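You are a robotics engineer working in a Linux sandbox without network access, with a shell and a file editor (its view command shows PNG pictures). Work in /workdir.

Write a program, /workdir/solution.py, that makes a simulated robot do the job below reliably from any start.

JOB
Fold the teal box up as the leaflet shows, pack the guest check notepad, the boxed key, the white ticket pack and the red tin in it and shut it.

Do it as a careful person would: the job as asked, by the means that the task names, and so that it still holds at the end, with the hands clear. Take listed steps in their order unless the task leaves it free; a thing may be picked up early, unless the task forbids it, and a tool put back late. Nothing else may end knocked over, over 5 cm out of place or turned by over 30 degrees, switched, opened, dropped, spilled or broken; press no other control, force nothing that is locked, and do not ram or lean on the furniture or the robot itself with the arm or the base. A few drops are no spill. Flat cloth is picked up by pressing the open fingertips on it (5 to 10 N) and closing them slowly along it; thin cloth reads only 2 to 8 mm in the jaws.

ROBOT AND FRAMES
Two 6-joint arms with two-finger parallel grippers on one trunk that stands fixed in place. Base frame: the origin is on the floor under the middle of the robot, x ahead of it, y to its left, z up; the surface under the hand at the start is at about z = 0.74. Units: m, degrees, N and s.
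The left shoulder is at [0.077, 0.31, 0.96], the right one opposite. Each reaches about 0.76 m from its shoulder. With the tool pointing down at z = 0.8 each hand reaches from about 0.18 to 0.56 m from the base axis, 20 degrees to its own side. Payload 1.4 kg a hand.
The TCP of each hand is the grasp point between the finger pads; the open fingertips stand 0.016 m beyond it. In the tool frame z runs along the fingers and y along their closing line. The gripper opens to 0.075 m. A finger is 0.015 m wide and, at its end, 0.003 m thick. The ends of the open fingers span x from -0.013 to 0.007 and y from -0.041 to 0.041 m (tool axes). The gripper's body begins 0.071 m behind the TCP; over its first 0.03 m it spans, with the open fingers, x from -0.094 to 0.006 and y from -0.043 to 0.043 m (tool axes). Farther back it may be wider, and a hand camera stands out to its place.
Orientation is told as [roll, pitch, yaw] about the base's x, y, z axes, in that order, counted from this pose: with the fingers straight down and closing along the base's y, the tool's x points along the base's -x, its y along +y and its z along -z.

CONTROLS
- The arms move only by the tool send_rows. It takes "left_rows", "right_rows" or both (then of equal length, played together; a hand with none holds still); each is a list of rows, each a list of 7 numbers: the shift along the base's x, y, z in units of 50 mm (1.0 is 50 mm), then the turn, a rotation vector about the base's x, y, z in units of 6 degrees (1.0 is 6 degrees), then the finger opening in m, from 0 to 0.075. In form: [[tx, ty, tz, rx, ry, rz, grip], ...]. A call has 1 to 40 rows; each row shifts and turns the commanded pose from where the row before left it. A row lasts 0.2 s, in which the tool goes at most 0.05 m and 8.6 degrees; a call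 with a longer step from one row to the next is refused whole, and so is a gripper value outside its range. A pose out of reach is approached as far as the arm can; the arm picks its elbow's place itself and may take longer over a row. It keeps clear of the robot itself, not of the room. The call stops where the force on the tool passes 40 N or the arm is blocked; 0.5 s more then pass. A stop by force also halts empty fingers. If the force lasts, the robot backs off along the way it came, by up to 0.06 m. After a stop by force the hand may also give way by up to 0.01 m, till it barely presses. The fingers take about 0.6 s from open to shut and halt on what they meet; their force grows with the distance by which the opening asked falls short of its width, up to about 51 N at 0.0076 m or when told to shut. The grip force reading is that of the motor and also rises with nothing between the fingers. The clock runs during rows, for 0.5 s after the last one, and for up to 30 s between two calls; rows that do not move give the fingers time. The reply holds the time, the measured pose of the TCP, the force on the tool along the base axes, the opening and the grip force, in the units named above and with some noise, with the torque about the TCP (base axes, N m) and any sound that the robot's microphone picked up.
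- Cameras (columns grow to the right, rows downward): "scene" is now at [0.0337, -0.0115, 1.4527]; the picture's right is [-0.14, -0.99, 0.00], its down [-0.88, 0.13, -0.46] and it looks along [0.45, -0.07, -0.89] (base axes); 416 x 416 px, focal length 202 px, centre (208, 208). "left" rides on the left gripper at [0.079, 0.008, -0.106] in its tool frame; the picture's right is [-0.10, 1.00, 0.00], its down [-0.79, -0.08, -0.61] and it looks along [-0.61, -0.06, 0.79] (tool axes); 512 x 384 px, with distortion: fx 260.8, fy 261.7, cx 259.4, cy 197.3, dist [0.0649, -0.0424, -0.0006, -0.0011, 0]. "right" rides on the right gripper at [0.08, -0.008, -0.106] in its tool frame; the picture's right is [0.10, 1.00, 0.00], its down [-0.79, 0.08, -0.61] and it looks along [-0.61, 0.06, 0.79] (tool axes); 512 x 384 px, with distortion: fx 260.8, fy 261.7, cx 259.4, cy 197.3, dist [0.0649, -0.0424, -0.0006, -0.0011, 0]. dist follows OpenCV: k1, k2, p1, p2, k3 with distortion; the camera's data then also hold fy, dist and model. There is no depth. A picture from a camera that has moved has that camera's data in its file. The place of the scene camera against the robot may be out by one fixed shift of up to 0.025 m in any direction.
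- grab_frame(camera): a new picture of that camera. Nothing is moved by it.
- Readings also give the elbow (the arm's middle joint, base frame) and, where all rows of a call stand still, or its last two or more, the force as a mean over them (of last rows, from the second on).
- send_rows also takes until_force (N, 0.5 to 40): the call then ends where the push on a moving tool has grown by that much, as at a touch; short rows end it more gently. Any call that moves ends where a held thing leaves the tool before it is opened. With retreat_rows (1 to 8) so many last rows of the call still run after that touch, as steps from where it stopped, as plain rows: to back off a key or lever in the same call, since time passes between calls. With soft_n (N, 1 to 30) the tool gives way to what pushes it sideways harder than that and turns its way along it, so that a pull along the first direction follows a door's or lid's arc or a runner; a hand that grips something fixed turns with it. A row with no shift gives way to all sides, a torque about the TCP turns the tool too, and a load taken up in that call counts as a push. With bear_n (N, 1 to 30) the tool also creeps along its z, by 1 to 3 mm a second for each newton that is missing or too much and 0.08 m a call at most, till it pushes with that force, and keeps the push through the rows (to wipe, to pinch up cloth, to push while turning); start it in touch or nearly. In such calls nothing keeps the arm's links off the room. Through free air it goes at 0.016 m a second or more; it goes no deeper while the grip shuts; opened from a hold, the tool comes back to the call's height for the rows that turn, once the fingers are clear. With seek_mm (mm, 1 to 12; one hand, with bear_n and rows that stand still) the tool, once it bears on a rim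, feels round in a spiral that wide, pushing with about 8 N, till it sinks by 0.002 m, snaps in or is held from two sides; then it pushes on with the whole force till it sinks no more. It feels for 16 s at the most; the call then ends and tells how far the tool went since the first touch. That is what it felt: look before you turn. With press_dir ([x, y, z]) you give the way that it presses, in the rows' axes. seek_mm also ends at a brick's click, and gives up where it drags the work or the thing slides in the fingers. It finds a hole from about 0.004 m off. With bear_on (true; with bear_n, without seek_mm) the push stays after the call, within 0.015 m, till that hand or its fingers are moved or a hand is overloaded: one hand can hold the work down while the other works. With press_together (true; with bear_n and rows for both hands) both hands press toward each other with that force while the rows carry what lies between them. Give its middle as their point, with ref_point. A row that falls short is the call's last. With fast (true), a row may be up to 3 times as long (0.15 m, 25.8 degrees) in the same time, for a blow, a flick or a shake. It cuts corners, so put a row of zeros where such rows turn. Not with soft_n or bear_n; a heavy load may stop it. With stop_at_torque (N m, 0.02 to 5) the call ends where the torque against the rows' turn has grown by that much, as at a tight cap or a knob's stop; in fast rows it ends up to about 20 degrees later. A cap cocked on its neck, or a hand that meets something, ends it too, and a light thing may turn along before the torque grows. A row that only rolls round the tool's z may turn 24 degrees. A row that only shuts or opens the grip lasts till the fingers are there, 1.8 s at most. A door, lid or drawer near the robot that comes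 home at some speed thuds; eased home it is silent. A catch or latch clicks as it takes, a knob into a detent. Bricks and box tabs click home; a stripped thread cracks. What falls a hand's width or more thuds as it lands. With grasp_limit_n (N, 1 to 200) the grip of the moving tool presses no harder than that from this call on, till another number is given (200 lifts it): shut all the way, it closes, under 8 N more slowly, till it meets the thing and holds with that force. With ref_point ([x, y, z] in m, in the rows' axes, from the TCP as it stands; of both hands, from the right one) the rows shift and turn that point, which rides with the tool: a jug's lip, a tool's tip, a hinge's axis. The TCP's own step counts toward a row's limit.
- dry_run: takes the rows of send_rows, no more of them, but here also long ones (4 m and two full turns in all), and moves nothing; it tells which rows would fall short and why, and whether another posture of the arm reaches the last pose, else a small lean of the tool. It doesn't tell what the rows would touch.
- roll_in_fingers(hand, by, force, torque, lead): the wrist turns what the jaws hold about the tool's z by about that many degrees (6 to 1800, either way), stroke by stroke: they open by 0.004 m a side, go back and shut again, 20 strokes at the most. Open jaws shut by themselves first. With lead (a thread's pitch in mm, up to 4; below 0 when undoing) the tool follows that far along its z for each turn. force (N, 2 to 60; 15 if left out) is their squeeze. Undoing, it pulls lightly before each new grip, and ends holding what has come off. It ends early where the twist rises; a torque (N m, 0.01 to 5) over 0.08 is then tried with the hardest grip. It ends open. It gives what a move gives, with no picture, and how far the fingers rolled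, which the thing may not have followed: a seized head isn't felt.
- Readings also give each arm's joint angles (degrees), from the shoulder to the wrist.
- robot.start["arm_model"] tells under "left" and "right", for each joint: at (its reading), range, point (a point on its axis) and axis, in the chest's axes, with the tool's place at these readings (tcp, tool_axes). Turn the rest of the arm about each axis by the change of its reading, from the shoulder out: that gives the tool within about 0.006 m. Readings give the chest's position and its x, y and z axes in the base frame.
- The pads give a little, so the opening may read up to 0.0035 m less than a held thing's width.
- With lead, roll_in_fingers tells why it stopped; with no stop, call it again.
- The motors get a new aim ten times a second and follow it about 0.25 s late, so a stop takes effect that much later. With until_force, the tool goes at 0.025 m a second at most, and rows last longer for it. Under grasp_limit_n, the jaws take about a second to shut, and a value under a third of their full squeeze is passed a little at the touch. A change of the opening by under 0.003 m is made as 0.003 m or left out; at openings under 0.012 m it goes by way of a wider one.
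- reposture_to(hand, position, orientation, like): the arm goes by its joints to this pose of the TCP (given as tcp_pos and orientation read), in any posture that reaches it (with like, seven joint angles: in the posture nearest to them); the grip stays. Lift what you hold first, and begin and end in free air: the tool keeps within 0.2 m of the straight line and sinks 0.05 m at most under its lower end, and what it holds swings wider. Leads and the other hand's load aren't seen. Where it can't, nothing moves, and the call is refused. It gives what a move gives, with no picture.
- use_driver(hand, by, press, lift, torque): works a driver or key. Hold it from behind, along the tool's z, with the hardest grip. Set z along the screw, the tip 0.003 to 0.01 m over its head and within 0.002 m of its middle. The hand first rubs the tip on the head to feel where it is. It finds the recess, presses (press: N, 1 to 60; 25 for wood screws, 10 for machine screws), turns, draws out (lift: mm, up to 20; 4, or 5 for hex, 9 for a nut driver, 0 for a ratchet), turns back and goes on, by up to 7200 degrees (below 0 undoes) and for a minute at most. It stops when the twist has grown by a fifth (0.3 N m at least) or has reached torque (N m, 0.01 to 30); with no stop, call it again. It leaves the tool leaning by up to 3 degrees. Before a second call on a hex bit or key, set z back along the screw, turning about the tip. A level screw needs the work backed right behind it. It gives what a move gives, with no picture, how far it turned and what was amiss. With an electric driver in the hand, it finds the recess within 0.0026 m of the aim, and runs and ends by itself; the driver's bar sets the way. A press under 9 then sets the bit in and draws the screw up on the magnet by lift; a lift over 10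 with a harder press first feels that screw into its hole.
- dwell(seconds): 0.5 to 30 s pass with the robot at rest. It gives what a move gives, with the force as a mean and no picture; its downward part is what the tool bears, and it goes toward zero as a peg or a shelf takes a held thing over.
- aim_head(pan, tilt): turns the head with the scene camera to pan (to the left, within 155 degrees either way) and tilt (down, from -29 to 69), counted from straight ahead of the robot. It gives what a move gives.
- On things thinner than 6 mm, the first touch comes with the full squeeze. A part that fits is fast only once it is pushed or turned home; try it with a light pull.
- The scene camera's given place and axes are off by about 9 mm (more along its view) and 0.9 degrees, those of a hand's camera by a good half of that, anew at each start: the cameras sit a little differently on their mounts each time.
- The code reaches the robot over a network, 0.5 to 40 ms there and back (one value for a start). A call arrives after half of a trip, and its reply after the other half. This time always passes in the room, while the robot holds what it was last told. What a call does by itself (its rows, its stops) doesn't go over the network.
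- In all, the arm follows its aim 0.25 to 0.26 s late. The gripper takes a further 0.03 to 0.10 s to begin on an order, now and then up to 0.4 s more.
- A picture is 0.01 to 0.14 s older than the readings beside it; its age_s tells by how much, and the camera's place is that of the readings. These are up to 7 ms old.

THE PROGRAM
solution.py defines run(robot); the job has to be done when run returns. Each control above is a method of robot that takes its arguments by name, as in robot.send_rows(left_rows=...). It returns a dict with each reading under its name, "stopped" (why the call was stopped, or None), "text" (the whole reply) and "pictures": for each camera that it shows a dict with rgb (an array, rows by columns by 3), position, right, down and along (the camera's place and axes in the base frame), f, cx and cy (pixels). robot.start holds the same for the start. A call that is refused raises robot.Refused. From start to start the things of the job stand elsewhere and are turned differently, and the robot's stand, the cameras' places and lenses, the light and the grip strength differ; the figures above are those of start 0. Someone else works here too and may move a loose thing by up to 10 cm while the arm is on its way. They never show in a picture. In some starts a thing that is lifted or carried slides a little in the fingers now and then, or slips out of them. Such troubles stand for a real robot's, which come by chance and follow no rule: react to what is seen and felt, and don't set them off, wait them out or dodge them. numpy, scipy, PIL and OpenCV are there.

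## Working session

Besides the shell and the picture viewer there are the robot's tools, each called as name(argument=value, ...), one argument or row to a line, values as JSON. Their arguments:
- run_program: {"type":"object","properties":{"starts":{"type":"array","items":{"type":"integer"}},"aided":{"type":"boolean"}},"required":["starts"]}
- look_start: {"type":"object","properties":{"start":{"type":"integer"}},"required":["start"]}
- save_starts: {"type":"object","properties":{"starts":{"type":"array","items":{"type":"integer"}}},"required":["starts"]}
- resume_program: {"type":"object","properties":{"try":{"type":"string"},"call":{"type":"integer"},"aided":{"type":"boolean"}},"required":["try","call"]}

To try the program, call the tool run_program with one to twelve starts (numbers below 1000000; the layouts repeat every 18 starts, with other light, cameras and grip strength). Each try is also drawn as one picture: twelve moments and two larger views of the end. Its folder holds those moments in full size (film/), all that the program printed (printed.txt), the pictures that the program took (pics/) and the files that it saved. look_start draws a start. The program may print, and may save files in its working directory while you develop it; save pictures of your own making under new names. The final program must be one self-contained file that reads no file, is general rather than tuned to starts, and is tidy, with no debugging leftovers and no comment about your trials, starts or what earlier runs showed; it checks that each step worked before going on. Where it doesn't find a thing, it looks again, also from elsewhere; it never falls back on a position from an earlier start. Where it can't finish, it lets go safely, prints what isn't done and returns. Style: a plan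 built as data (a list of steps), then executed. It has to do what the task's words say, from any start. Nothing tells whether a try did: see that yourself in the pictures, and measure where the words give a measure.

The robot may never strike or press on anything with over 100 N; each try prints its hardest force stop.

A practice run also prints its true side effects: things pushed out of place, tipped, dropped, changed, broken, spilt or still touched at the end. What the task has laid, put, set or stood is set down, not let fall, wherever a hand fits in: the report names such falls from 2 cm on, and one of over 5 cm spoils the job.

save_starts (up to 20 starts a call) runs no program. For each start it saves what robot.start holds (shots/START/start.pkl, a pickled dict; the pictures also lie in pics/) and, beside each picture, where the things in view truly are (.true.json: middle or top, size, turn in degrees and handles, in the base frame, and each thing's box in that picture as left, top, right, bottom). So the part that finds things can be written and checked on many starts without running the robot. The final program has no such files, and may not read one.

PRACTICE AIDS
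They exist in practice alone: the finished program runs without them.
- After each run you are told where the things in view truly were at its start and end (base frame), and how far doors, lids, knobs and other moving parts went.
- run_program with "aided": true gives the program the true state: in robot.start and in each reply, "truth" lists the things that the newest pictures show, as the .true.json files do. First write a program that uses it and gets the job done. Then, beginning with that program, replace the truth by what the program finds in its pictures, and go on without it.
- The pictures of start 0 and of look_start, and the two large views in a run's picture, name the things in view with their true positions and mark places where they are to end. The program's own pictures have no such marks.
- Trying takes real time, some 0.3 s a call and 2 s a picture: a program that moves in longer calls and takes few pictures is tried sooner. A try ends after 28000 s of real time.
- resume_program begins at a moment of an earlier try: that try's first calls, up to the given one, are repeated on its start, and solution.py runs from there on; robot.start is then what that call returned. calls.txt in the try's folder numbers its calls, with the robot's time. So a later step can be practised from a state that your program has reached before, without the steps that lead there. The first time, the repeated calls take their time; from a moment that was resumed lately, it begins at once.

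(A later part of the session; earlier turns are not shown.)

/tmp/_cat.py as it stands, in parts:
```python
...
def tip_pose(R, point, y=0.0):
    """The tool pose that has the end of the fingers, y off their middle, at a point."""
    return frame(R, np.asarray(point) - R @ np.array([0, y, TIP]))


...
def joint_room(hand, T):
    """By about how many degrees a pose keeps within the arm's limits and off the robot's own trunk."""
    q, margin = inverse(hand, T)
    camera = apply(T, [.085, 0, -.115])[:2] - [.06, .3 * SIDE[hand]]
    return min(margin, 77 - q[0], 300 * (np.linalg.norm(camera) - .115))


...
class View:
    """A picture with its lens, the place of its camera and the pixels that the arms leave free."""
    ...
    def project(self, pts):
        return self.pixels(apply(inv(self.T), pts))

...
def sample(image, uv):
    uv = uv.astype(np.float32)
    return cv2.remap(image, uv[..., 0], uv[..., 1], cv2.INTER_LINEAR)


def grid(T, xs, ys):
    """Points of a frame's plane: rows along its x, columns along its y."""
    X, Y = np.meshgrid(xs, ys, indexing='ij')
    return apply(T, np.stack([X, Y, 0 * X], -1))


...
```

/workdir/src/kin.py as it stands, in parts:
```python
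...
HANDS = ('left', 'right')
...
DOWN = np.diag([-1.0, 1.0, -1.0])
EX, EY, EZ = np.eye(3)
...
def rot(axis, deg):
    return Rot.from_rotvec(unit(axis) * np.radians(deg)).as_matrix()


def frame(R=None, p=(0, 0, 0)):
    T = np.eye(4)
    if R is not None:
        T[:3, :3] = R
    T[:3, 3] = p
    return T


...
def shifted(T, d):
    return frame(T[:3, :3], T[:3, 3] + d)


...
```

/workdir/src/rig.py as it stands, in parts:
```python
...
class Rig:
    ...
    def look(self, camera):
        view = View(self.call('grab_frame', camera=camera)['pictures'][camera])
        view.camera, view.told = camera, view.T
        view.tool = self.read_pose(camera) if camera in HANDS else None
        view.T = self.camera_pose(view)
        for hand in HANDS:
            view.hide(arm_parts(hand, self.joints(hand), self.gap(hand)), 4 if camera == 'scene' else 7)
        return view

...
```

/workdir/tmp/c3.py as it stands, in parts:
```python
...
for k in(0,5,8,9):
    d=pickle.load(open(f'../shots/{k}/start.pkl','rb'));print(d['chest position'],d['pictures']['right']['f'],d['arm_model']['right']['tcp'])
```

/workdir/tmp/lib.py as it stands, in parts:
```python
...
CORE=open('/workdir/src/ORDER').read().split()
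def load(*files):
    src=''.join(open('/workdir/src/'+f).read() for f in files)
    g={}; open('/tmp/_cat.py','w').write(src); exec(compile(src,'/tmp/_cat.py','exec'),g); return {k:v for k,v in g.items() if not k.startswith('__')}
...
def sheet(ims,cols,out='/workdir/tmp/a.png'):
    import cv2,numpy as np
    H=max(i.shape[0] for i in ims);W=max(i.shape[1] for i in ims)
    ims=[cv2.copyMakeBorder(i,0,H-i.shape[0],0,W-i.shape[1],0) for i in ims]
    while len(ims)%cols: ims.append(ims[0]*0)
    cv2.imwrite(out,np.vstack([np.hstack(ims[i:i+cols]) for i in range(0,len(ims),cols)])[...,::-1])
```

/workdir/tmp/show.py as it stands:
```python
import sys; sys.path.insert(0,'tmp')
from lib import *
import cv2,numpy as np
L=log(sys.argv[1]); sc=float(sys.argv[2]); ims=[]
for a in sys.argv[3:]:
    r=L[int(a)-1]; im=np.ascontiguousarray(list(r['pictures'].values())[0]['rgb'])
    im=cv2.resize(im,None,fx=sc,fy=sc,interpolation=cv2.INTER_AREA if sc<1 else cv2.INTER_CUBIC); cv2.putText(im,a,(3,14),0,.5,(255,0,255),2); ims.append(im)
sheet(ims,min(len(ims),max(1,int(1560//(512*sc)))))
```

resume_program(
  try="036_start0",
  call=229,
  aided=true,
)

```text
start 0: the program ran to its end; ended at 548 s after 88 calls; force stops 0; side effects: none; picture: runs/040_start0/film.png
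truly, at the start (base frame, m): teal box middle [0.442, -0.293, 0.741], turned -3.0 degrees; guest check notepad middle [0.525, 0.176, 0.748], turned 109.0 degrees; teal box inside top [0.442, -0.292, 0.742], turned -3.0 degrees; boxed key middle [0.41, 0.143, 0.748], turned -101.0 degrees; white ticket pack middle [0.635, 0.149, 0.748], turned 20.0 degrees; red tin middle [0.408, 0.257, 0.748], turned 173.0 degrees; teal box left back ear middle [0.318, -0.186, 0.741], turned to 0.0 degrees (shut 90.0, open 0.0); teal box left lid wing middle [0.332, -0.084, 0.741], turned to 0.0 degrees (shut 90.0, open 0.0); teal box left side middle [0.313, -0.288, 0.741], turned to 0.0 degrees (shut 90.0, open 0.0); teal box back wall middle [0.446, -0.191, 0.741], turned to -0.0 degrees (shut 90.0, open 0.0); teal box lid middle [0.451, -0.093, 0.741], turned to 0.0 degrees (shut 90.0, open 0.0); teal box left front ear middle [0.309, -0.389, 0.741], turned to -0.0 degrees (shut 90.0, open 0.0); teal box lid flap middle [0.455, 0.001, 0.741], turned to -0.0 degrees (shut 90.0, open 0.0); teal box front wall middle [0.437, -0.396, 0.741], turned to -0.0 degrees (shut 90.0, open 0.0); teal box right back ear middle [0.575, -0.198, 0.741], turned to 0.0 degrees (shut 90.0, open 0.0); teal box right lid wing middle [0.57, -0.095, 0.741], turned to 0.0 degrees (shut 90.0, open 0.0)
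truly, at the end (base frame, m): teal box middle [0.456, -0.334, 0.741], turned 36.0 degrees; guest check notepad middle [0.525, 0.176, 0.748], turned 109.0 degrees; teal box inside top [0.455, -0.333, 0.742], turned 36.0 degrees; boxed key middle [0.41, 0.143, 0.748], turned -101.0 degrees; white ticket pack middle [0.635, 0.149, 0.748], turned 20.0 degrees; red tin middle [0.408, 0.257, 0.748], turned 173.0 degrees; teal box right lid wing middle [0.415, -0.112, 0.762], turned to 91.8 degrees (shut 90.0, open 0.0); teal box lid flap middle [0.298, -0.114, 0.765], turned to 91.7 degrees (shut 90.0, open 0.0); teal box lid middle [0.339, -0.171, 0.741], turned to 0.0 degrees (shut 90.0, open 0.0); teal box right back ear middle [0.47, -0.23, 0.769], turned to 80.4 degrees (shut 90.0, open 0.0); teal box back wall middle [0.396, -0.251, 0.741], turned to -0.0 degrees (shut 90.0, open 0.0); teal box right side middle [0.538, -0.275, 0.769], turned to 89.2 degrees (shut 90.0, open 0.0); teal box left lid wing middle [0.248, -0.232, 0.759], turned to 56.2 degrees (shut 90.0, open 0.0); teal box left back ear middle [0.353, -0.315, 0.768], turned to 83.2 degrees (shut 90.0, open 0.0); teal box right front ear middle [0.557, -0.351, 0.769], turned to 89.6 degrees (shut 90.0, open 0.0); teal box left side middle [0.374, -0.393, 0.769], turned to 89.7 degrees (shut 90.0, open 0.0)
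truly, parts that move: teal box left back ear turns from 90 (shut) to 0 (open) degrees: 0 at the start, 0 to 83.4 on the way, 83.2 at the end; teal box left lid wing turns from 90 (shut) to 0 (open) degrees: 0 at the start, 0 to 104 on the way, 56.2 at the end; teal box left side turns from 90 (shut) to 0 (open) degrees: 0 at the start, 0 to 89.8 on the way, 89.7 at the end; teal box back wall turns from 90 (shut) to 0 (open) degrees: -0 at the start, -0.7 to 0.1 on the way, -0 at the end; teal box lid turns from 90 (shut) to 0 (open) degrees: 0 at the start, -0.2 to 0.5 on the way, 0 at the end; teal box left front ear turns from 90 (shut) to 0 (open) degrees: -0 at the start, -0 to 89.6 on the way, 89.6 at the end; teal box lid flap turns from 90 (shut) to 0 (open) degrees: -0 at the start, -0 to 153.6 on the way, 91.7 at the end; teal box front wall turns from 90 (shut) to 0 (open) degrees: -0 at the start, -0 to 89.5 on the way, 89.5 at the end
3  1 12] 0.1 wing-:14 [0.418, -0.281]
  see #243 [ 0.389 -0.288] -8.6 share 0.35 err [-32  -5   0  -8] wing-:1/14
   #245 wing- back [-6  2 68  2] lean -0.1 gap 74.7 0.1 F [ 2 -1  7] 0.2  [0.419, -0.281]
   #247 wing- climbed [-6 34 -3 34] lean -1.7 gap 2.8 6.4 F [1 1 7] 0.2
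   #250 wing- shut [-6 35 -5 35] lean -1.8 gap 0.9 50.2 F [1 1 6] 0.2 wing-:88 [0.424, -0.279]
   #253 wing- held r=0.035 [-36   4 -27   8] lean 24.3 gap 9.9 0.1 F [2 0 4] 0.1 wing-:104 [0.438, -0.283]
  see #257 [ 0.467 -0.298] 3.0 share 0.05 err [26 -6  0  8] wing-:89/56
  choose wall 27.9 {'hand': 'right', 'along': 0, 'slant': 0, 'flip': -1}
  see #265 [ 0.451 -0.328] 33.1 share 0.77 err [ 1 -1  0  0] side+:93/89
  choose flap 30.0 {'hand': 'right', 'along': 0, 'slant': 0, 'flip': 1}
  see #268 [ 0.45  -0.323] 33.7 share 0.88 err [3 4 0 1] flap:-0/1
   #270 flap press [-10   1  59   0] lean -0.6 gap 69.1 1.0 F [-1  0 21] 0.8
   #271 flap pinch [-10   0  47  -2] lean -2.1 gap 56.7 9.0 F [ 0  1 22] 0.7
   #274 flap leant [-11   1  35  27] lean 28.6 gap 53.0 7.0 F [-1  0 22] 0.5 flap:39 [0.447, -0.325]
  see #277 [ 0.449 -0.324] 33.5 share 0.86 err [2 3 0 1] flap:4/15
   #279 flap back [-7  2 68  1] lean -0.6 gap 75.0 0.1 F [0 0 8] 0.3  [0.447, -0.325]
   #281 flap climbed [-4 35 -2 35] lean -1.3 gap 1.5 17.5 F [-1  0  9] 0.2
   #284 flap shut [-4 35 -3 35] lean -1.3 gap 0.9 51.0 F [-1 -1  8] 0.2 flap:88 [0.45, -0.328]
   #287 flap held r=0.035 [-37   3 -28  10] lean 39.3 gap 11.5 4.8 F [ 1 -1 10] -0.1 flap:154 [0.454, -0.332]
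  see #291 [ 0.458 -0.334] 34.3 share 0.66 err [3 3 0 0] flap:103/92
  choose wing+ 31.2 {'hand': 'right', 'along': 0.215, 'slant': 0, 'flip': 1}
  see #294 [ 0.458 -0.337] 33.6 share 0.84 err [1 0 0 0] wing+:1/0
   #296 wing+ press [-10   0  60  -1] lean -0.7 gap 69.8 0.1 F [-1  0 22] 0.7
   #297 wing+ pinch [-8  0 48 -1] lean -1.6 gap 56.1 10.5 F [-3  1 22] 0.2
   #300 wing+ leant [-8 -1 21 14] lean 27.3 gap 32.5 0.0 F [-4  0 23] 0.2 wing+:12 [0.457, -0.335]
  see #303 [ 0.461 -0.336] 34.2 share 0.82 err [ 2  0  0 -1] wing+:4/12
   #305 wing+ back [-9  2 66  1] lean -1.1 gap 75.0 0.0 F [ 0 -1  7] 0.3  [0.457, -0.335]
   #307 wing+ climbed [ 5 36  9 36] lean 0.7 gap 3.7 11.5 F [2 0 7] 0.1
   #310 wing+ shut [ 2 37  3 37] lean 0.0 gap 0.9 48.6 F [-1  0  9] 0.1 wing+:90 [0.458, -0.333]
   #313 wing+ held r=0.037 [-38  10 -31  15] lean 37.2 gap 8.4 9.9 F [1 0 6] -0.2 wing+:154 [0.458, -0.333]
  see #317 [ 0.459 -0.337] 35.3 share 0.78 err [ 0 -1  0 -1] wing+:96/92
```

```bash
cd /workdir && head -12 runs/040*/printed.txt; python3 tmp/show.py 040 0.75 233 234 243 253 287 291
```

```text
  choose wing- 15.5 {'hand': 'right', 'along': 0.215, 'slant': 0, 'flip': 1}
  see #234 [ 0.407 -0.285] -2.3 share 0.55 err [-12  -1   0  -3] wing-:2/0
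   #236 wing- press [-11   0  58  -1] lean -0.6 gap 69.1 0.1 F [ 1 -1 22] 0.8
   #237 wing- pinch [-11   0  48  -2] lean -1.6 gap 58.9 15.2 F [-1  0 21] 0.7
   #240 wing- leant [-6  2 30 23] lean 29.2 gap 42.2 0.1 F [-3  1 12] 0.1 wing-:14 [0.418, -0.281]
  see #243 [ 0.389 -0.288] -8.6 share 0.35 err [-32  -5   0  -8] wing-:1/14
   #245 wing- back [-6  2 68  2] lean -0.1 gap 74.7 0.1 F [ 2 -1  7] 0.2  [0.419, -0.281]
   #247 wing- climbed [-6 34 -3 34] lean -1.7 gap 2.8 6.4 F [1 1 7] 0.2
   #250 wing- shut [-6 35 -5 35] lean -1.8 gap 0.9 50.2 F [1 1 6] 0.2 wing-:88 [0.424, -0.279]
   #253 wing- held r=0.035 [-36   4 -27   8] lean 24.3 gap 9.9 0.1 F [2 0 4] 0.1 wing-:104 [0.438, -0.283]
  see #257 [ 0.467 -0.298] 3.0 share 0.05 err [26 -6  0  8] wing-:89/56
  choose wall 27.9 {'hand': 'right', 'along': 0, 'slant': 0, 'flip': -1}
```

View /workdir/tmp/a.png

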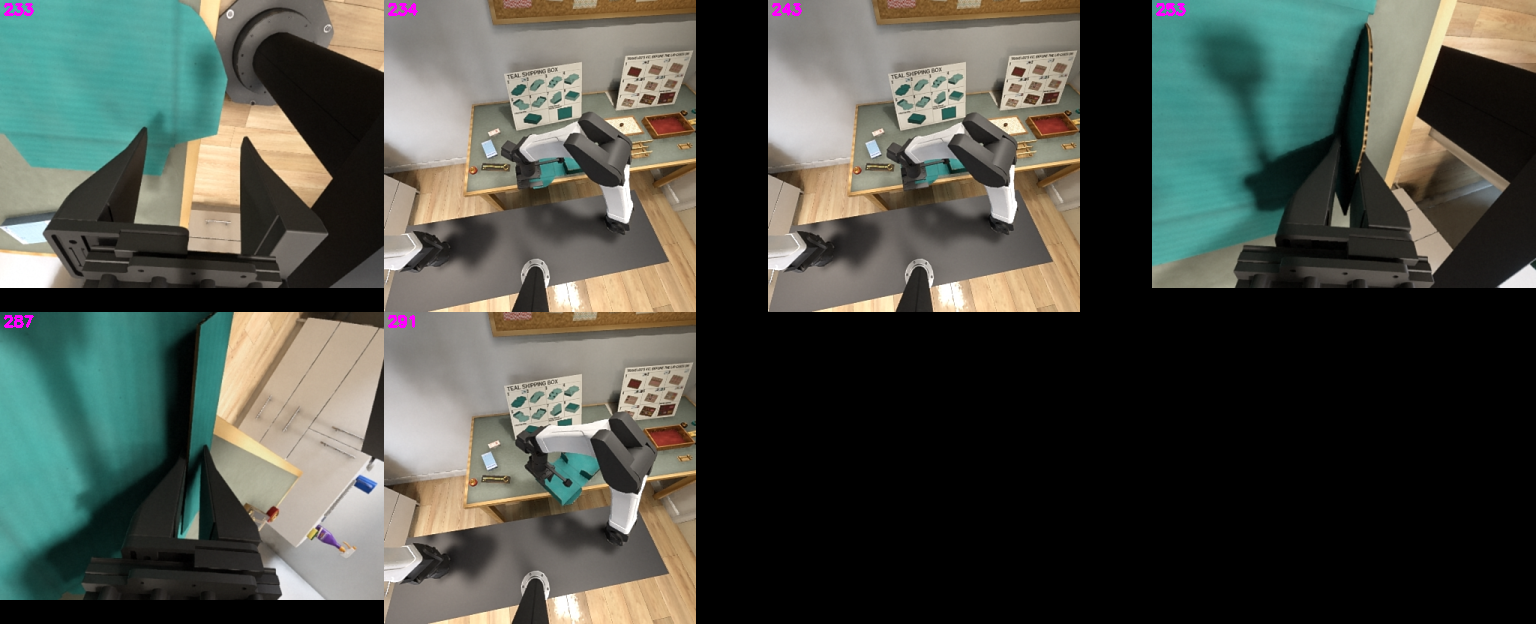

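```bash
cd /workdir && cat > tmp/lay.py <<'P'
import sys; sys.path.insert(0,'tmp')
from lib import *
import numpy as np, json
G=load(*CORE); globals().update(G)
IT={'guest check notepad':'N','boxed key':'K','white ticket pack':'T','red tin':'R'}
def things(k):
    d={}
    for c in ('left','right','scene'):
        for t in json.load(open(f'/workdir/shots/{k}/pics/000_{c}.true.json')): d[t['name']]=t
    return d
if __name__=='__main__':
  for k in range(18):
    d=things(k); b=d['teal box']; out=f"{k:2d} box {b['centre'][0]:.2f},{b['centre'][1]:.2f},{b['yaw']:.0f} "
    for n,c in IT.items():
        if n not in d: out+=f' {c}:? '; continue
        t=d[n]; yaw=t['yaw']+(90 if t['size'][1]>t['size'][0] else 0)
        res=''
        for hand in HANDS:
            best=None
            for slant in (0,10,-10,20,-20,30,-30,40,-40):
                for y in ((yaw,yaw+180) if c!='R' else range(0,360,30)):
                    R=rot(EZ,y)@rot(EY,slant)@DOWN
                    T=tip_pose(R,[*t['centre'][:2],.744])
                    if min(joint_room(hand,T),joint_room(hand,shifted(T,.05*EZ)))>4 and best is None: best=slant
            res+=f"{hand[0]}{'-' if best is None else best} "
        out+=f" {c}:{t['centre'][0]:.2f},{t['centre'][1]:.2f},{yaw%180:.0f} {res}"
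    print(out)
P
python3 tmp/lay.py
```

```text
Traceback (most recent call last):
  File "/workdir/tmp/lay.py", line 13, in <module>
    d=things(k); b=d['teal box']; out=f"{k:2d} box {b['centre'][0]:.2f},{b['centre'][1]:.2f},{b['yaw']:.0f} "
  File "/workdir/tmp/lay.py", line 9, in things
    for t in json.load(open(f'/workdir/shots/{k}/pics/000_{c}.true.json')): d[t['name']]=t
                                                                              ~^^^^^^^^
TypeError: string indices must be integers, not 'str'
```

```bash
cd /workdir && python3 - <<'P'
import sys; sys.path.insert(0,'tmp')
from lib import *
import numpy as np, pickle, cv2
G=load(*CORE); globals().update(G)
ims=[]
for k in range(18):
    st=pickle.load(open(f'shots/{k}/start.pkl','rb'))
    v=View(st['pictures']['scene'])
    xs=np.arange(.82,.12,-.0035); ys=np.arange(.45,-.8,-.0035)
    im=sample(v.rgb,v.project(grid(frame(None,[0,0,.74]),xs,ys))).copy()
    for x in (.3,.5,.7):
        for y in (-.6,-.3,0,.3): cv2.circle(im,(int((.45-y)/.0035),int((.82-x)/.0035)),1,(255,0,255),-1)
    cv2.putText(im,str(k),(3,14),0,.5,(255,0,255),2); ims.append(im)
sheet(ims,4)
P
```

```text
(no output)
```

View /workdir/tmp/a.png

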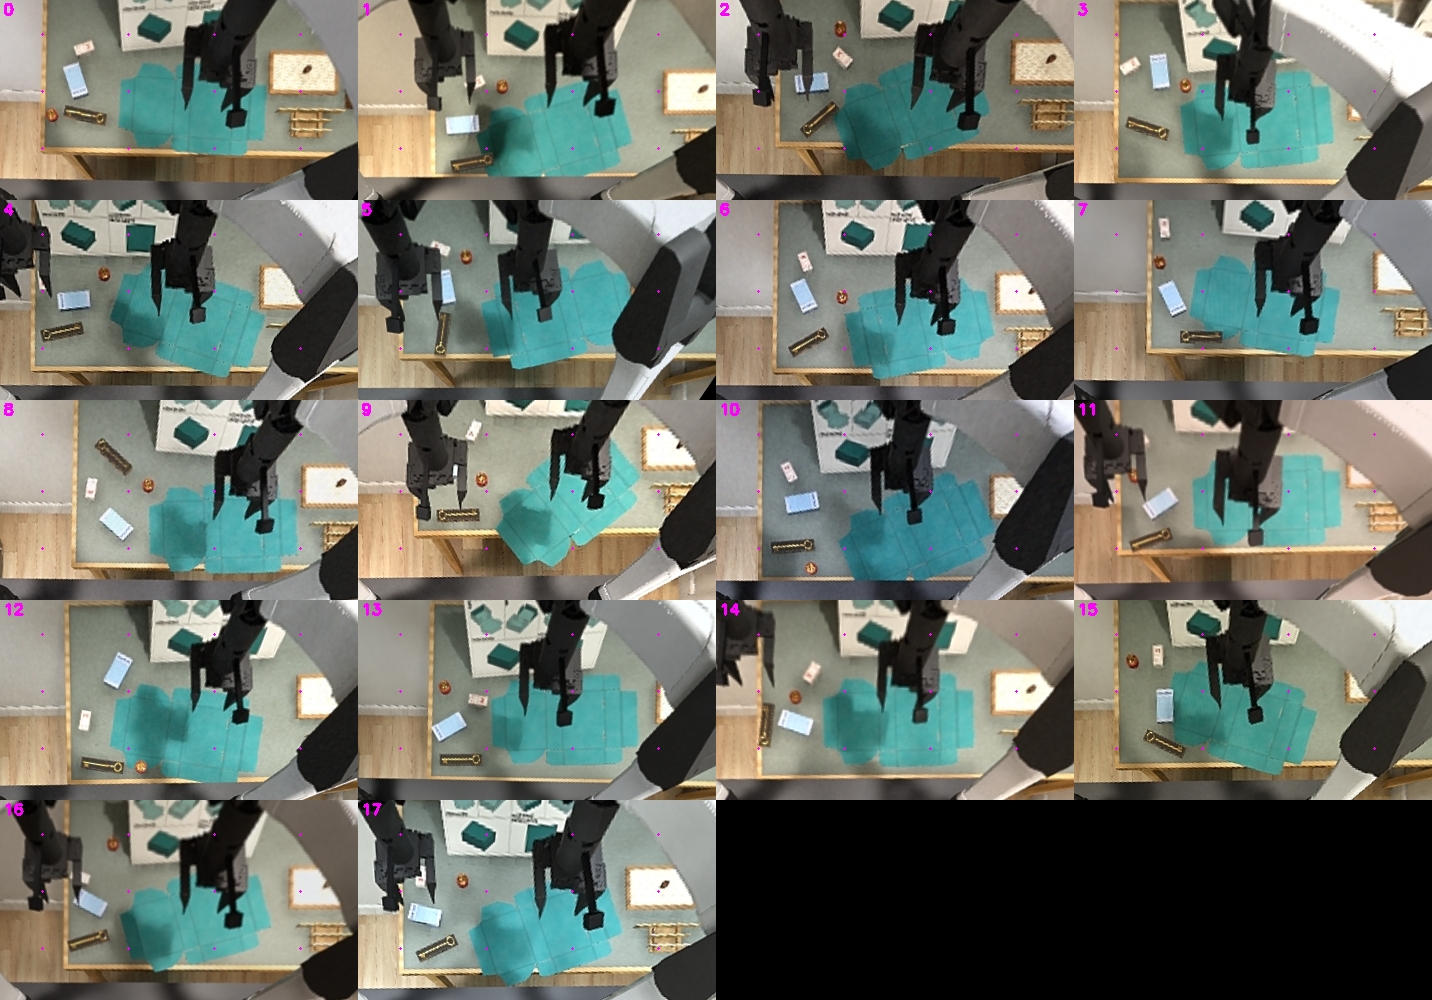

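```bash
cd /workdir; ls; ls src tmp runs; wc -l src/*.py; cat build.sh
```

```text
__pycache__
build.sh
pics
runs
shots
solution.py
src
start0
tmp
runs:
002_start1
003_start0
004_start15
005_start15
006_start15
007_start15
008_start15
009_start15
010_start15
011_start15
012_start0
012_start5
012_start8
012_start9
013_start5
014_start0
015_start0
016_start0
017_start0
018_start0
019_start0
020_start0
021_start0
022_start0
023_start0
024_start0
025_start0
026_start0
027_start0
028_start0
029_start0
030_start0
031_start0
032_start0
033_start0
034_start0
035_start0
036_start0
037_start0
038_start0
039_start0
040_start0

src:
ORDER
body.py
box.py
calib.py
cam.py
dev.py
dev_old.py
e1.py
e10.py
e11.py
e12.py
e13.py
e2.py
e3.py
e4.py
e5.py
e6.py
e7.py
e8.py
e9.py
fit.py
job.py
kin.py
rig.py

tmp:
a.png
c1.py
c2.py
c3.py
c4.py
c5.py
c6.py
c7.py
c8.py
c9.py
cal.pkl
d1.py
d2.py
d3.py
errfit.py
fing.py
fit004.pkl
flatfit.py
kin0.py
lay.py
lib.py
m0.png
m1.png
maps.py
mont.py
o1.py
o2.py
ov.py
reach.py
s13.pkl
show.py
stiff.py
t1.py
t2.py
tab.py
   65 src/body.py
   79 src/box.py
  104 src/calib.py
   65 src/cam.py
  124 src/dev.py
  112 src/dev_old.py
   27 src/e1.py
   25 src/e10.py
   16 src/e11.py
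   61 src/e12.py
   35 src/e13.py
   34 src/e2.py
   42 src/e3.py
   36 src/e4.py
   53 src/e5.py
   43 src/e6.py
    9 src/e7.py
   26 src/e8.py
   11 src/e9.py
  131 src/fit.py
  322 src/job.py
  113 src/kin.py
  113 src/rig.py
 1646 total
#!/bin/bash
# build.sh EXPERIMENT [RUN CALL]
cd /workdir/src; cat $(cat ORDER) dev.py $1 > ../solution.py
python3 - "$2" "$3" >> ../solution.py <<'P'
import sys,pickle,glob,base64
if sys.argv[1]:
    n=int(sys.argv[2]);r=pickle.load(open(glob.glob(f'/workdir/runs/{sys.argv[1]}*/log.pkl')[0],'rb'))[n-1]
    if 'after' in r: a=r['after']
    else:
        s=dict(r['state']);a=dict(offsets=r['offsets'],mounts=r['mounts'],aim=r['aim'],grip=s.pop('grip'),true=s.pop('true'),job=dict(s,box=('BOX',*s['box'])))
    print('\n\nRESUME =',repr(base64.b64encode(pickle.dumps(dict(a,n=n))).decode()))
else: print('\n\nRESUME = None')
P
python3 -m py_compile ../solution.py
```

```bash
cd /workdir; cat src/kin.py src/body.py src/cam.py src/box.py
```

```text
import functools
import itertools

import numpy as np
import cv2
from scipy import ndimage
from scipy.optimize import least_squares
from scipy.spatial import ConvexHull
from scipy.spatial.transform import Rotation as Rot

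HANDS = ('left', 'right')
SIDE = {'left': 1.0, 'right': -1.0}
DOWN = np.diag([-1.0, 1.0, -1.0])
EX, EY, EZ = np.eye(3)


def unit(v):
    v = np.asarray(v, float)
    return v / np.linalg.norm(v)


def rot(axis, deg):
    return Rot.from_rotvec(unit(axis) * np.radians(deg)).as_matrix()


def frame(R=None, p=(0, 0, 0)):
    T = np.eye(4)
    if R is not None:
        T[:3, :3] = R
    T[:3, 3] = p
    return T


def inv(T):
    return frame(T[:3, :3].T, -T[:3, :3].T @ T[:3, 3])


def apply(T, pts):
    return np.asarray(pts, float) @ T[:3, :3].T + T[:3, 3]


def about(axis, point, deg):
    R = rot(axis, deg)
    return frame(R, np.asarray(point) - R @ point)


def shifted(T, d):
    return frame(T[:3, :3], T[:3, 3] + d)


def turn_between(A, B):
    return np.degrees(Rot.from_matrix(B[:3, :3] @ A[:3, :3].T).as_rotvec())


def blend(A, B, s):
    R = Rot.from_rotvec(np.radians(turn_between(A, B)) * s).as_matrix() @ A[:3, :3]
    return frame(R, A[:3, 3] + s * (B[:3, 3] - A[:3, 3]))


def axes(z, x):
    """Tool axes with the fingers along z and the camera side toward x."""
    z = unit(z)
    x = unit(np.asarray(x, float) - z * np.dot(x, z))
    return np.column_stack([x, np.cross(z, x), z])


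# Arm geometry with the joints, counted from the elbow-square posture, at zero.
UPPER, FORE, WRIST, TCP_FROM_WRIST = 0.264, np.array([0.245, 0.06]), 0.074, np.array([0.044, 0, 0.1663])
Q_ZERO = np.array([0, 0, 90, 90, 90, 0.0])
Q_RANGE = np.array([[-148, 173], [-88, 118], [22, 175], [-88, 88], [2, 178], [-118, 118.0]])


def joint_lines(hand):
    s = SIDE[hand]
    points = np.array([[.06, .3 * s, .92], [.08, .3 * s, .96], [.08, .3 * s, 1.224],
                       [.325, .3 * s, 1.284], [.325, .3 * s, 1.21], [.325, .3 * s, 1.21]])
    return points, np.array([-s * EZ, EY, EY, EY, s * EX, s * EZ])


def link_frames(hand, q):
    T, out = np.eye(4), []
    for p, a, d in zip(*joint_lines(hand), np.asarray(q) - Q_ZERO):
        T = T @ about(a, p, d)
        out.append(T)
    return out


def forward(hand, q):
    return link_frames(hand, q)[-1] @ frame(DOWN, [.281, .3 * SIDE[hand], 1.0437])


def inverse(hand, T):
    """Joint angles for a tool pose and their least distance from a limit, in degrees."""
    s = SIDE[hand]
    w = T[:3, 3] - T[:3, :3] @ TCP_FROM_WRIST - [.06, .3 * s, .96]
    pan = np.arctan2(w[1], w[0])
    M = rot(EZ, -np.degrees(pan)) @ T[:3, :3] @ DOWN
    pitch, roll, spin = np.arctan2(M[0, 2], M[2, 2]), -np.arcsin(np.clip(M[1, 2], -1, 1)), np.arctan2(M[1, 0], M[1, 1])
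    r = np.hypot(w[0], w[1]) - 0.02 + WRIST * np.sin(pitch)
    z = w[2] + WRIST * np.cos(pitch)
    d, fore = np.hypot(r, z), np.hypot(*FORE)
    over = max(d - (UPPER + fore), 0)
    c1 = np.clip((UPPER ** 2 + d * d - fore ** 2) / (2 * UPPER * d), -1, 1)
    c2 = np.clip((d * d - UPPER ** 2 - fore ** 2) / (2 * UPPER * fore), -1, 1)
    a2 = np.arctan2(r, z) - np.arccos(c1)
    a3 = np.arccos(c2) - np.arctan2(*FORE)
    q = np.degrees([-s * pan, a2, a3, pitch - a2 - a3, s * roll, s * spin]) + Q_ZERO
    margin = min((q - Q_RANGE[:, 0]).min(), (Q_RANGE[:, 1] - q).min())
    return q, margin - 1000 * over


def yaw_of(T):
    return np.degrees(np.arctan2(T[1, 0], T[0, 0]))


OPEN, TIP = 0.075, 0.016
SLOPE = np.array([-.026, 0, -.010])
STIFFNESS = np.array([80, 80, 80, 10, 10, 10.0])


def tip_pose(R, point, y=0.0):
    """The tool pose that has the end of the fingers, y off their middle, at a point."""
    return frame(R, np.asarray(point) - R @ np.array([0, y, TIP]))


def loaded(hand, T, force, spot=(0, 0, TIP)):
    """The pose to ask for so that the soft arm, standing at T, presses there with a spot of its hand."""
    q, point = inverse(hand, T)[0], apply(T, spot)
    torques = [np.dot(F[:3, :3] @ axis, np.cross(point - apply(F, hub), force))
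               for F, hub, axis in zip(link_frames(hand, q), *joint_lines(hand))]
    give = np.degrees(torques / STIFFNESS)
    return forward(hand, q + give / max(1, abs(give).max() / 11)) @ inv(forward(hand, q)) @ T


def joint_room(hand, T):
    """By about how many degrees a pose keeps within the arm's limits and off the robot's own trunk."""
    q, margin = inverse(hand, T)
    camera = apply(T, [.085, 0, -.115])[:2] - [.06, .3 * SIDE[hand]]
    return min(margin, 77 - q[0], 300 * (np.linalg.norm(camera) - .115))


def block(xs, ys, zs):
    return np.array([[x, y, z] for x in xs for y in ys for z in zs])


def hand_parts(gap):
    """Corners of the convex parts of a hand, in its tool frame."""
    slices = [(.016, -.005, .003), (0, -.016, .0045), (-.025, -.041, .012), (-.05, -.062, .026), (-.069, -.062, .026)]
    fingers = [np.vstack([block((x, .007), (s * gap / 2, s * (gap / 2 + thick)), (z,)) for z, x, thick in pair])
               for s in (-1, 1) for pair in zip(slices, slices[1:])]
    return fingers + [block((-.094, .007), (-.045, .045), (-.069, -.10)), block((-.08, -.008), (-.036, .036), (-.10, -.2)),
                      block((-.01, .075), (-.012, .012), (-.11, -.135)), block((.062, .102), (-.03, .03), (-.095, -.135))]


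def arm_parts(hand, q, gap):
    """Corners of the convex parts of a whole arm, in the base frame."""
    links, (points, _) = link_frames(hand, q), joint_lines(hand)
    shoulder, elbow, wrist, _, hub = (apply(links[j], points[j]) for j in (1, 2, 3, 4, 5))
    motor = apply(links[3], points[4] + [.07, 0, 0])
    ball = np.vstack([np.eye(3), -np.eye(3), block((-.6, .6), (-.6, .6), (-.6, .6))])
    rods = [np.vstack([a + ball * r, b + ball * r])
            for a, b, r in ((shoulder, elbow, .055), (elbow, wrist, .06), (wrist, hub, .05), (hub, motor, .045))]
    return [apply(forward(hand, q), part) for part in hand_parts(gap)] + rods


HAND_CORNERS = np.vstack(hand_parts(OPEN))


@functools.lru_cache(None)
def hand_faces(gap):
    return [ConvexHull(part).equations for part in hand_parts(gap)]


def hand_clearance(T, gap, points):
    """About how far the hand keeps from a cloud of points."""
    P = apply(inv(T), points)
    P = P[np.linalg.norm(P - [0, 0, -.09], axis=1) < .17]
    return min((P @ E[:, :3].T + E[:, 3]).max(1).min() for E in hand_faces(round(gap, 3))) if len(P) else .03


TABLE = 0.74


class View:
    """A picture with its lens, the place of its camera and the pixels that the arms leave free."""

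    def __init__(self, pic):
        self.rgb = np.ascontiguousarray(pic['rgb'])
        self.f = np.array([pic['f'], pic.get('fy') or pic['f']], float)
        self.c = np.array([pic['cx'], pic['cy']], float) - 0.5
        self.dist = np.zeros(5) if pic.get('dist') is None else np.array(pic['dist'], float)
        R = np.column_stack([pic['right'], pic['down'], pic['along']])
        self.T = frame(Rot.from_matrix(R).as_matrix(), pic['position'])
        self.free = np.zeros(self.rgb.shape[:2], np.uint8)
        self.free[2:-2, 2:-2] = 1
        self.smooth = cv2.GaussianBlur(self.rgb.astype(np.float32), (0, 0), 0.7)
        r, g, b = np.moveaxis(self.smooth, 2, 0)
        self.teal = (g + b - 2 * r) / (r + g + b + 20)
        self.light = np.log(g + 10)

    def pixels(self, P):
        """Pixels of points given in the camera's own axes."""
        z = np.maximum(P[..., 2], 1e-3)
        x, y = np.clip(P[..., 0] / z, -30, 30), np.clip(P[..., 1] / z, -30, 30)
        k1, k2, p1, p2, k3 = self.dist
        r2 = np.minimum(x * x + y * y, 2.0)
        g = 1 + r2 * (k1 + r2 * (k2 + r2 * k3))
        u = np.stack([x * g + 2 * p1 * x * y + p2 * (r2 + 2 * x * x), y * g + p1 * (r2 + 2 * y * y) + 2 * p2 * x * y], -1)
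        return np.where(P[..., 2:] > 1e-3, u * self.f + self.c, -1e4)

    def project(self, pts):
        return self.pixels(apply(inv(self.T), pts))

    def rays(self, uv):
        K = np.array([[self.f[0], 0, self.c[0]], [0, self.f[1], self.c[1]], [0, 0, 1]])
        xy = cv2.undistortPoints(np.asarray(uv, float).reshape(-1, 1, 2), K, self.dist).reshape(-1, 2)
        return np.column_stack([xy, np.ones(len(xy))]) @ self.T[:3, :3].T

    def on_plane(self, uv, z):
        d = self.rays(uv)
        return self.T[:3, 3] + d * ((z - self.T[2, 3]) / d[:, 2:])

    def hide(self, parts, margin):
        """Marks the pixels that convex bodies cover as not free."""
        for part in parts:
            P = apply(inv(self.T), part)
            near, far = P[P[:, 2] <= .02], P[P[:, 2] > .02]
            if len(far):
                cuts = [a + (b - a) * (.02 - a[2]) / (b[2] - a[2]) for a in near for b in far]
                hull = cv2.convexHull(self.pixels(np.vstack([far, *cuts])).astype(np.int32))
                cv2.fillConvexPoly(self.free, hull, 0)
                cv2.polylines(self.free, [hull], True, 0, 2 * margin)


def sample(image, uv):
    uv = uv.astype(np.float32)
    return cv2.remap(image, uv[..., 0], uv[..., 1], cv2.INTER_LINEAR)


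def grid(T, xs, ys):
    """Points of a frame's plane: rows along its x, columns along its y."""
    X, Y = np.meshgrid(xs, ys, indexing='ij')
    return apply(T, np.stack([X, Y, 0 * X], -1))


# The box, in its own frame: origin under the middle of the floor panel, y toward the lid, z up.
CARD = 0.002
HX, HY, WALL = 0.101, 0.0745, 0.055
EAR_Y, EAR_END = 0.0722, 0.1313
LID_Y, LID_END, LID_X = 0.1297, 0.2716, 0.0973
TOP_Y, INNER_Y, INNER_END = -0.1296, -0.134, -0.1873
WING_X, FLAP_END = 0.1455, 0.3195


def _panels():
    """name: (parent, point on the crease, axis of the crease, outline as it lies flat)."""
    def strip(x0, y0, x1, y1):
        return [(-x0, y0), (x0, y0), (x1, y1), (-x1, y1)]
    P = {'floor': (None, (0, 0), EZ, strip(HX, -HY, HX, HY)),
         'front': ('floor', (0, -HY), -EX, strip(HX, -HY, HX, TOP_Y)),
         'top': ('front', (0, TOP_Y), -EX, strip(.099, TOP_Y, .099, INNER_Y)),
         'inner': ('top', (0, INNER_Y), -EX, strip(.0985, INNER_Y, .0955, INNER_END)),
         'back': ('floor', (0, HY), EX, strip(HX, HY, HX, LID_Y)),
         'lid': ('back', (0, LID_Y), EX, strip(LID_X, LID_Y, LID_X, LID_END)),
         'flap': ('lid', (0, LID_END), EX, strip(.094, LID_END, .081, FLAP_END))}
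    wing = [(LID_X, .1335), (.1135, .1405), (.126, .1535), (.137, .170), (WING_X, .189), (WING_X, .2487), (LID_X, .2675)]
    ear = [(.1035, EAR_Y), (.1545, EAR_Y), (.1545, .113), (.144, EAR_END), (.1035, EAR_END)]
    for s, n in ((-1, '-'), (1, '+')):
        P['side' + n] = ('floor', (s * HX, 0), -s * EY, [(s * HX, -EAR_Y), (s * .156, -EAR_Y), (s * .156, EAR_Y), (s * HX, EAR_Y)])
        P['wing' + n] = ('lid', (s * LID_X, 0), -s * EY, [(s * x, y) for x, y in wing])
        for t, e in ((-1, 'front ear'), (1, 'back ear')):
            P[e + n] = ('side' + n, (0, t * EAR_Y), t * EX, [(s * x, t * y) for x, y in ear])
    return {name: (parent, np.array([*point, CARD / 2]), axis, np.array(outline))
            for name, (parent, point, axis, outline) in P.items()}


PANELS = _panels()
NAMES = list(PANELS)


def carried_by(name):
    """The creases between a panel and the floor."""
    return [] if name == 'floor' else [name] + carried_by(PANELS[name][0])


def depth_inside(outline, xy):
    """How far points lie inside a convex outline; below zero outside it."""
    along = np.roll(outline, -1, 0) - outline
    inward = np.column_stack([-along[:, 1], along[:, 0]]) / np.linalg.norm(along, axis=1)[:, None]
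    inward *= np.sign(np.dot(outline.mean(0) - outline[0], inward[0]))
    return (xy @ inward.T - (outline * inward).sum(1)).min(-1)


class Box:
    """Where the box lies and how far each of its creases is bent."""

    def __init__(self, T, angles=None):
        self.T = T
        self.angles = dict.fromkeys(NAMES[1:], 0.0) if angles is None else dict(angles)
        self.frames = {'floor': T}
        for name, (parent, point, axis, _) in list(PANELS.items())[1:]:
            self.frames[name] = self.frames[parent] @ about(axis, point, self.angles[name])

    def bent(self, angles):
        return Box(self.T, {**self.angles, **angles})

    def at(self, T):
        return Box(T, self.angles)

    def corners(self, name):
        outline = PANELS[name][3]
        return apply(self.frames[name], np.column_stack([outline, np.full(len(outline), CARD / 2)]))

    def hides(self, eye, pts, slack=0.004):
        """Which points have card between them and the eye."""
        hidden = np.zeros(len(pts), bool)
        far = np.linalg.norm(pts - eye, axis=1)
        for name, F in self.frames.items():
            e, P = apply(inv(F), eye), apply(inv(F), pts)
            s = (CARD / 2 - e[2]) / (P[:, 2] - e[2] + 1e-12)
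            hidden |= (s > 0) & ((1 - s) * far > slack) & (depth_inside(PANELS[name][3], e[:2] + s[:, None] * (P - e)[:, :2]) > 0)
        return hidden
```

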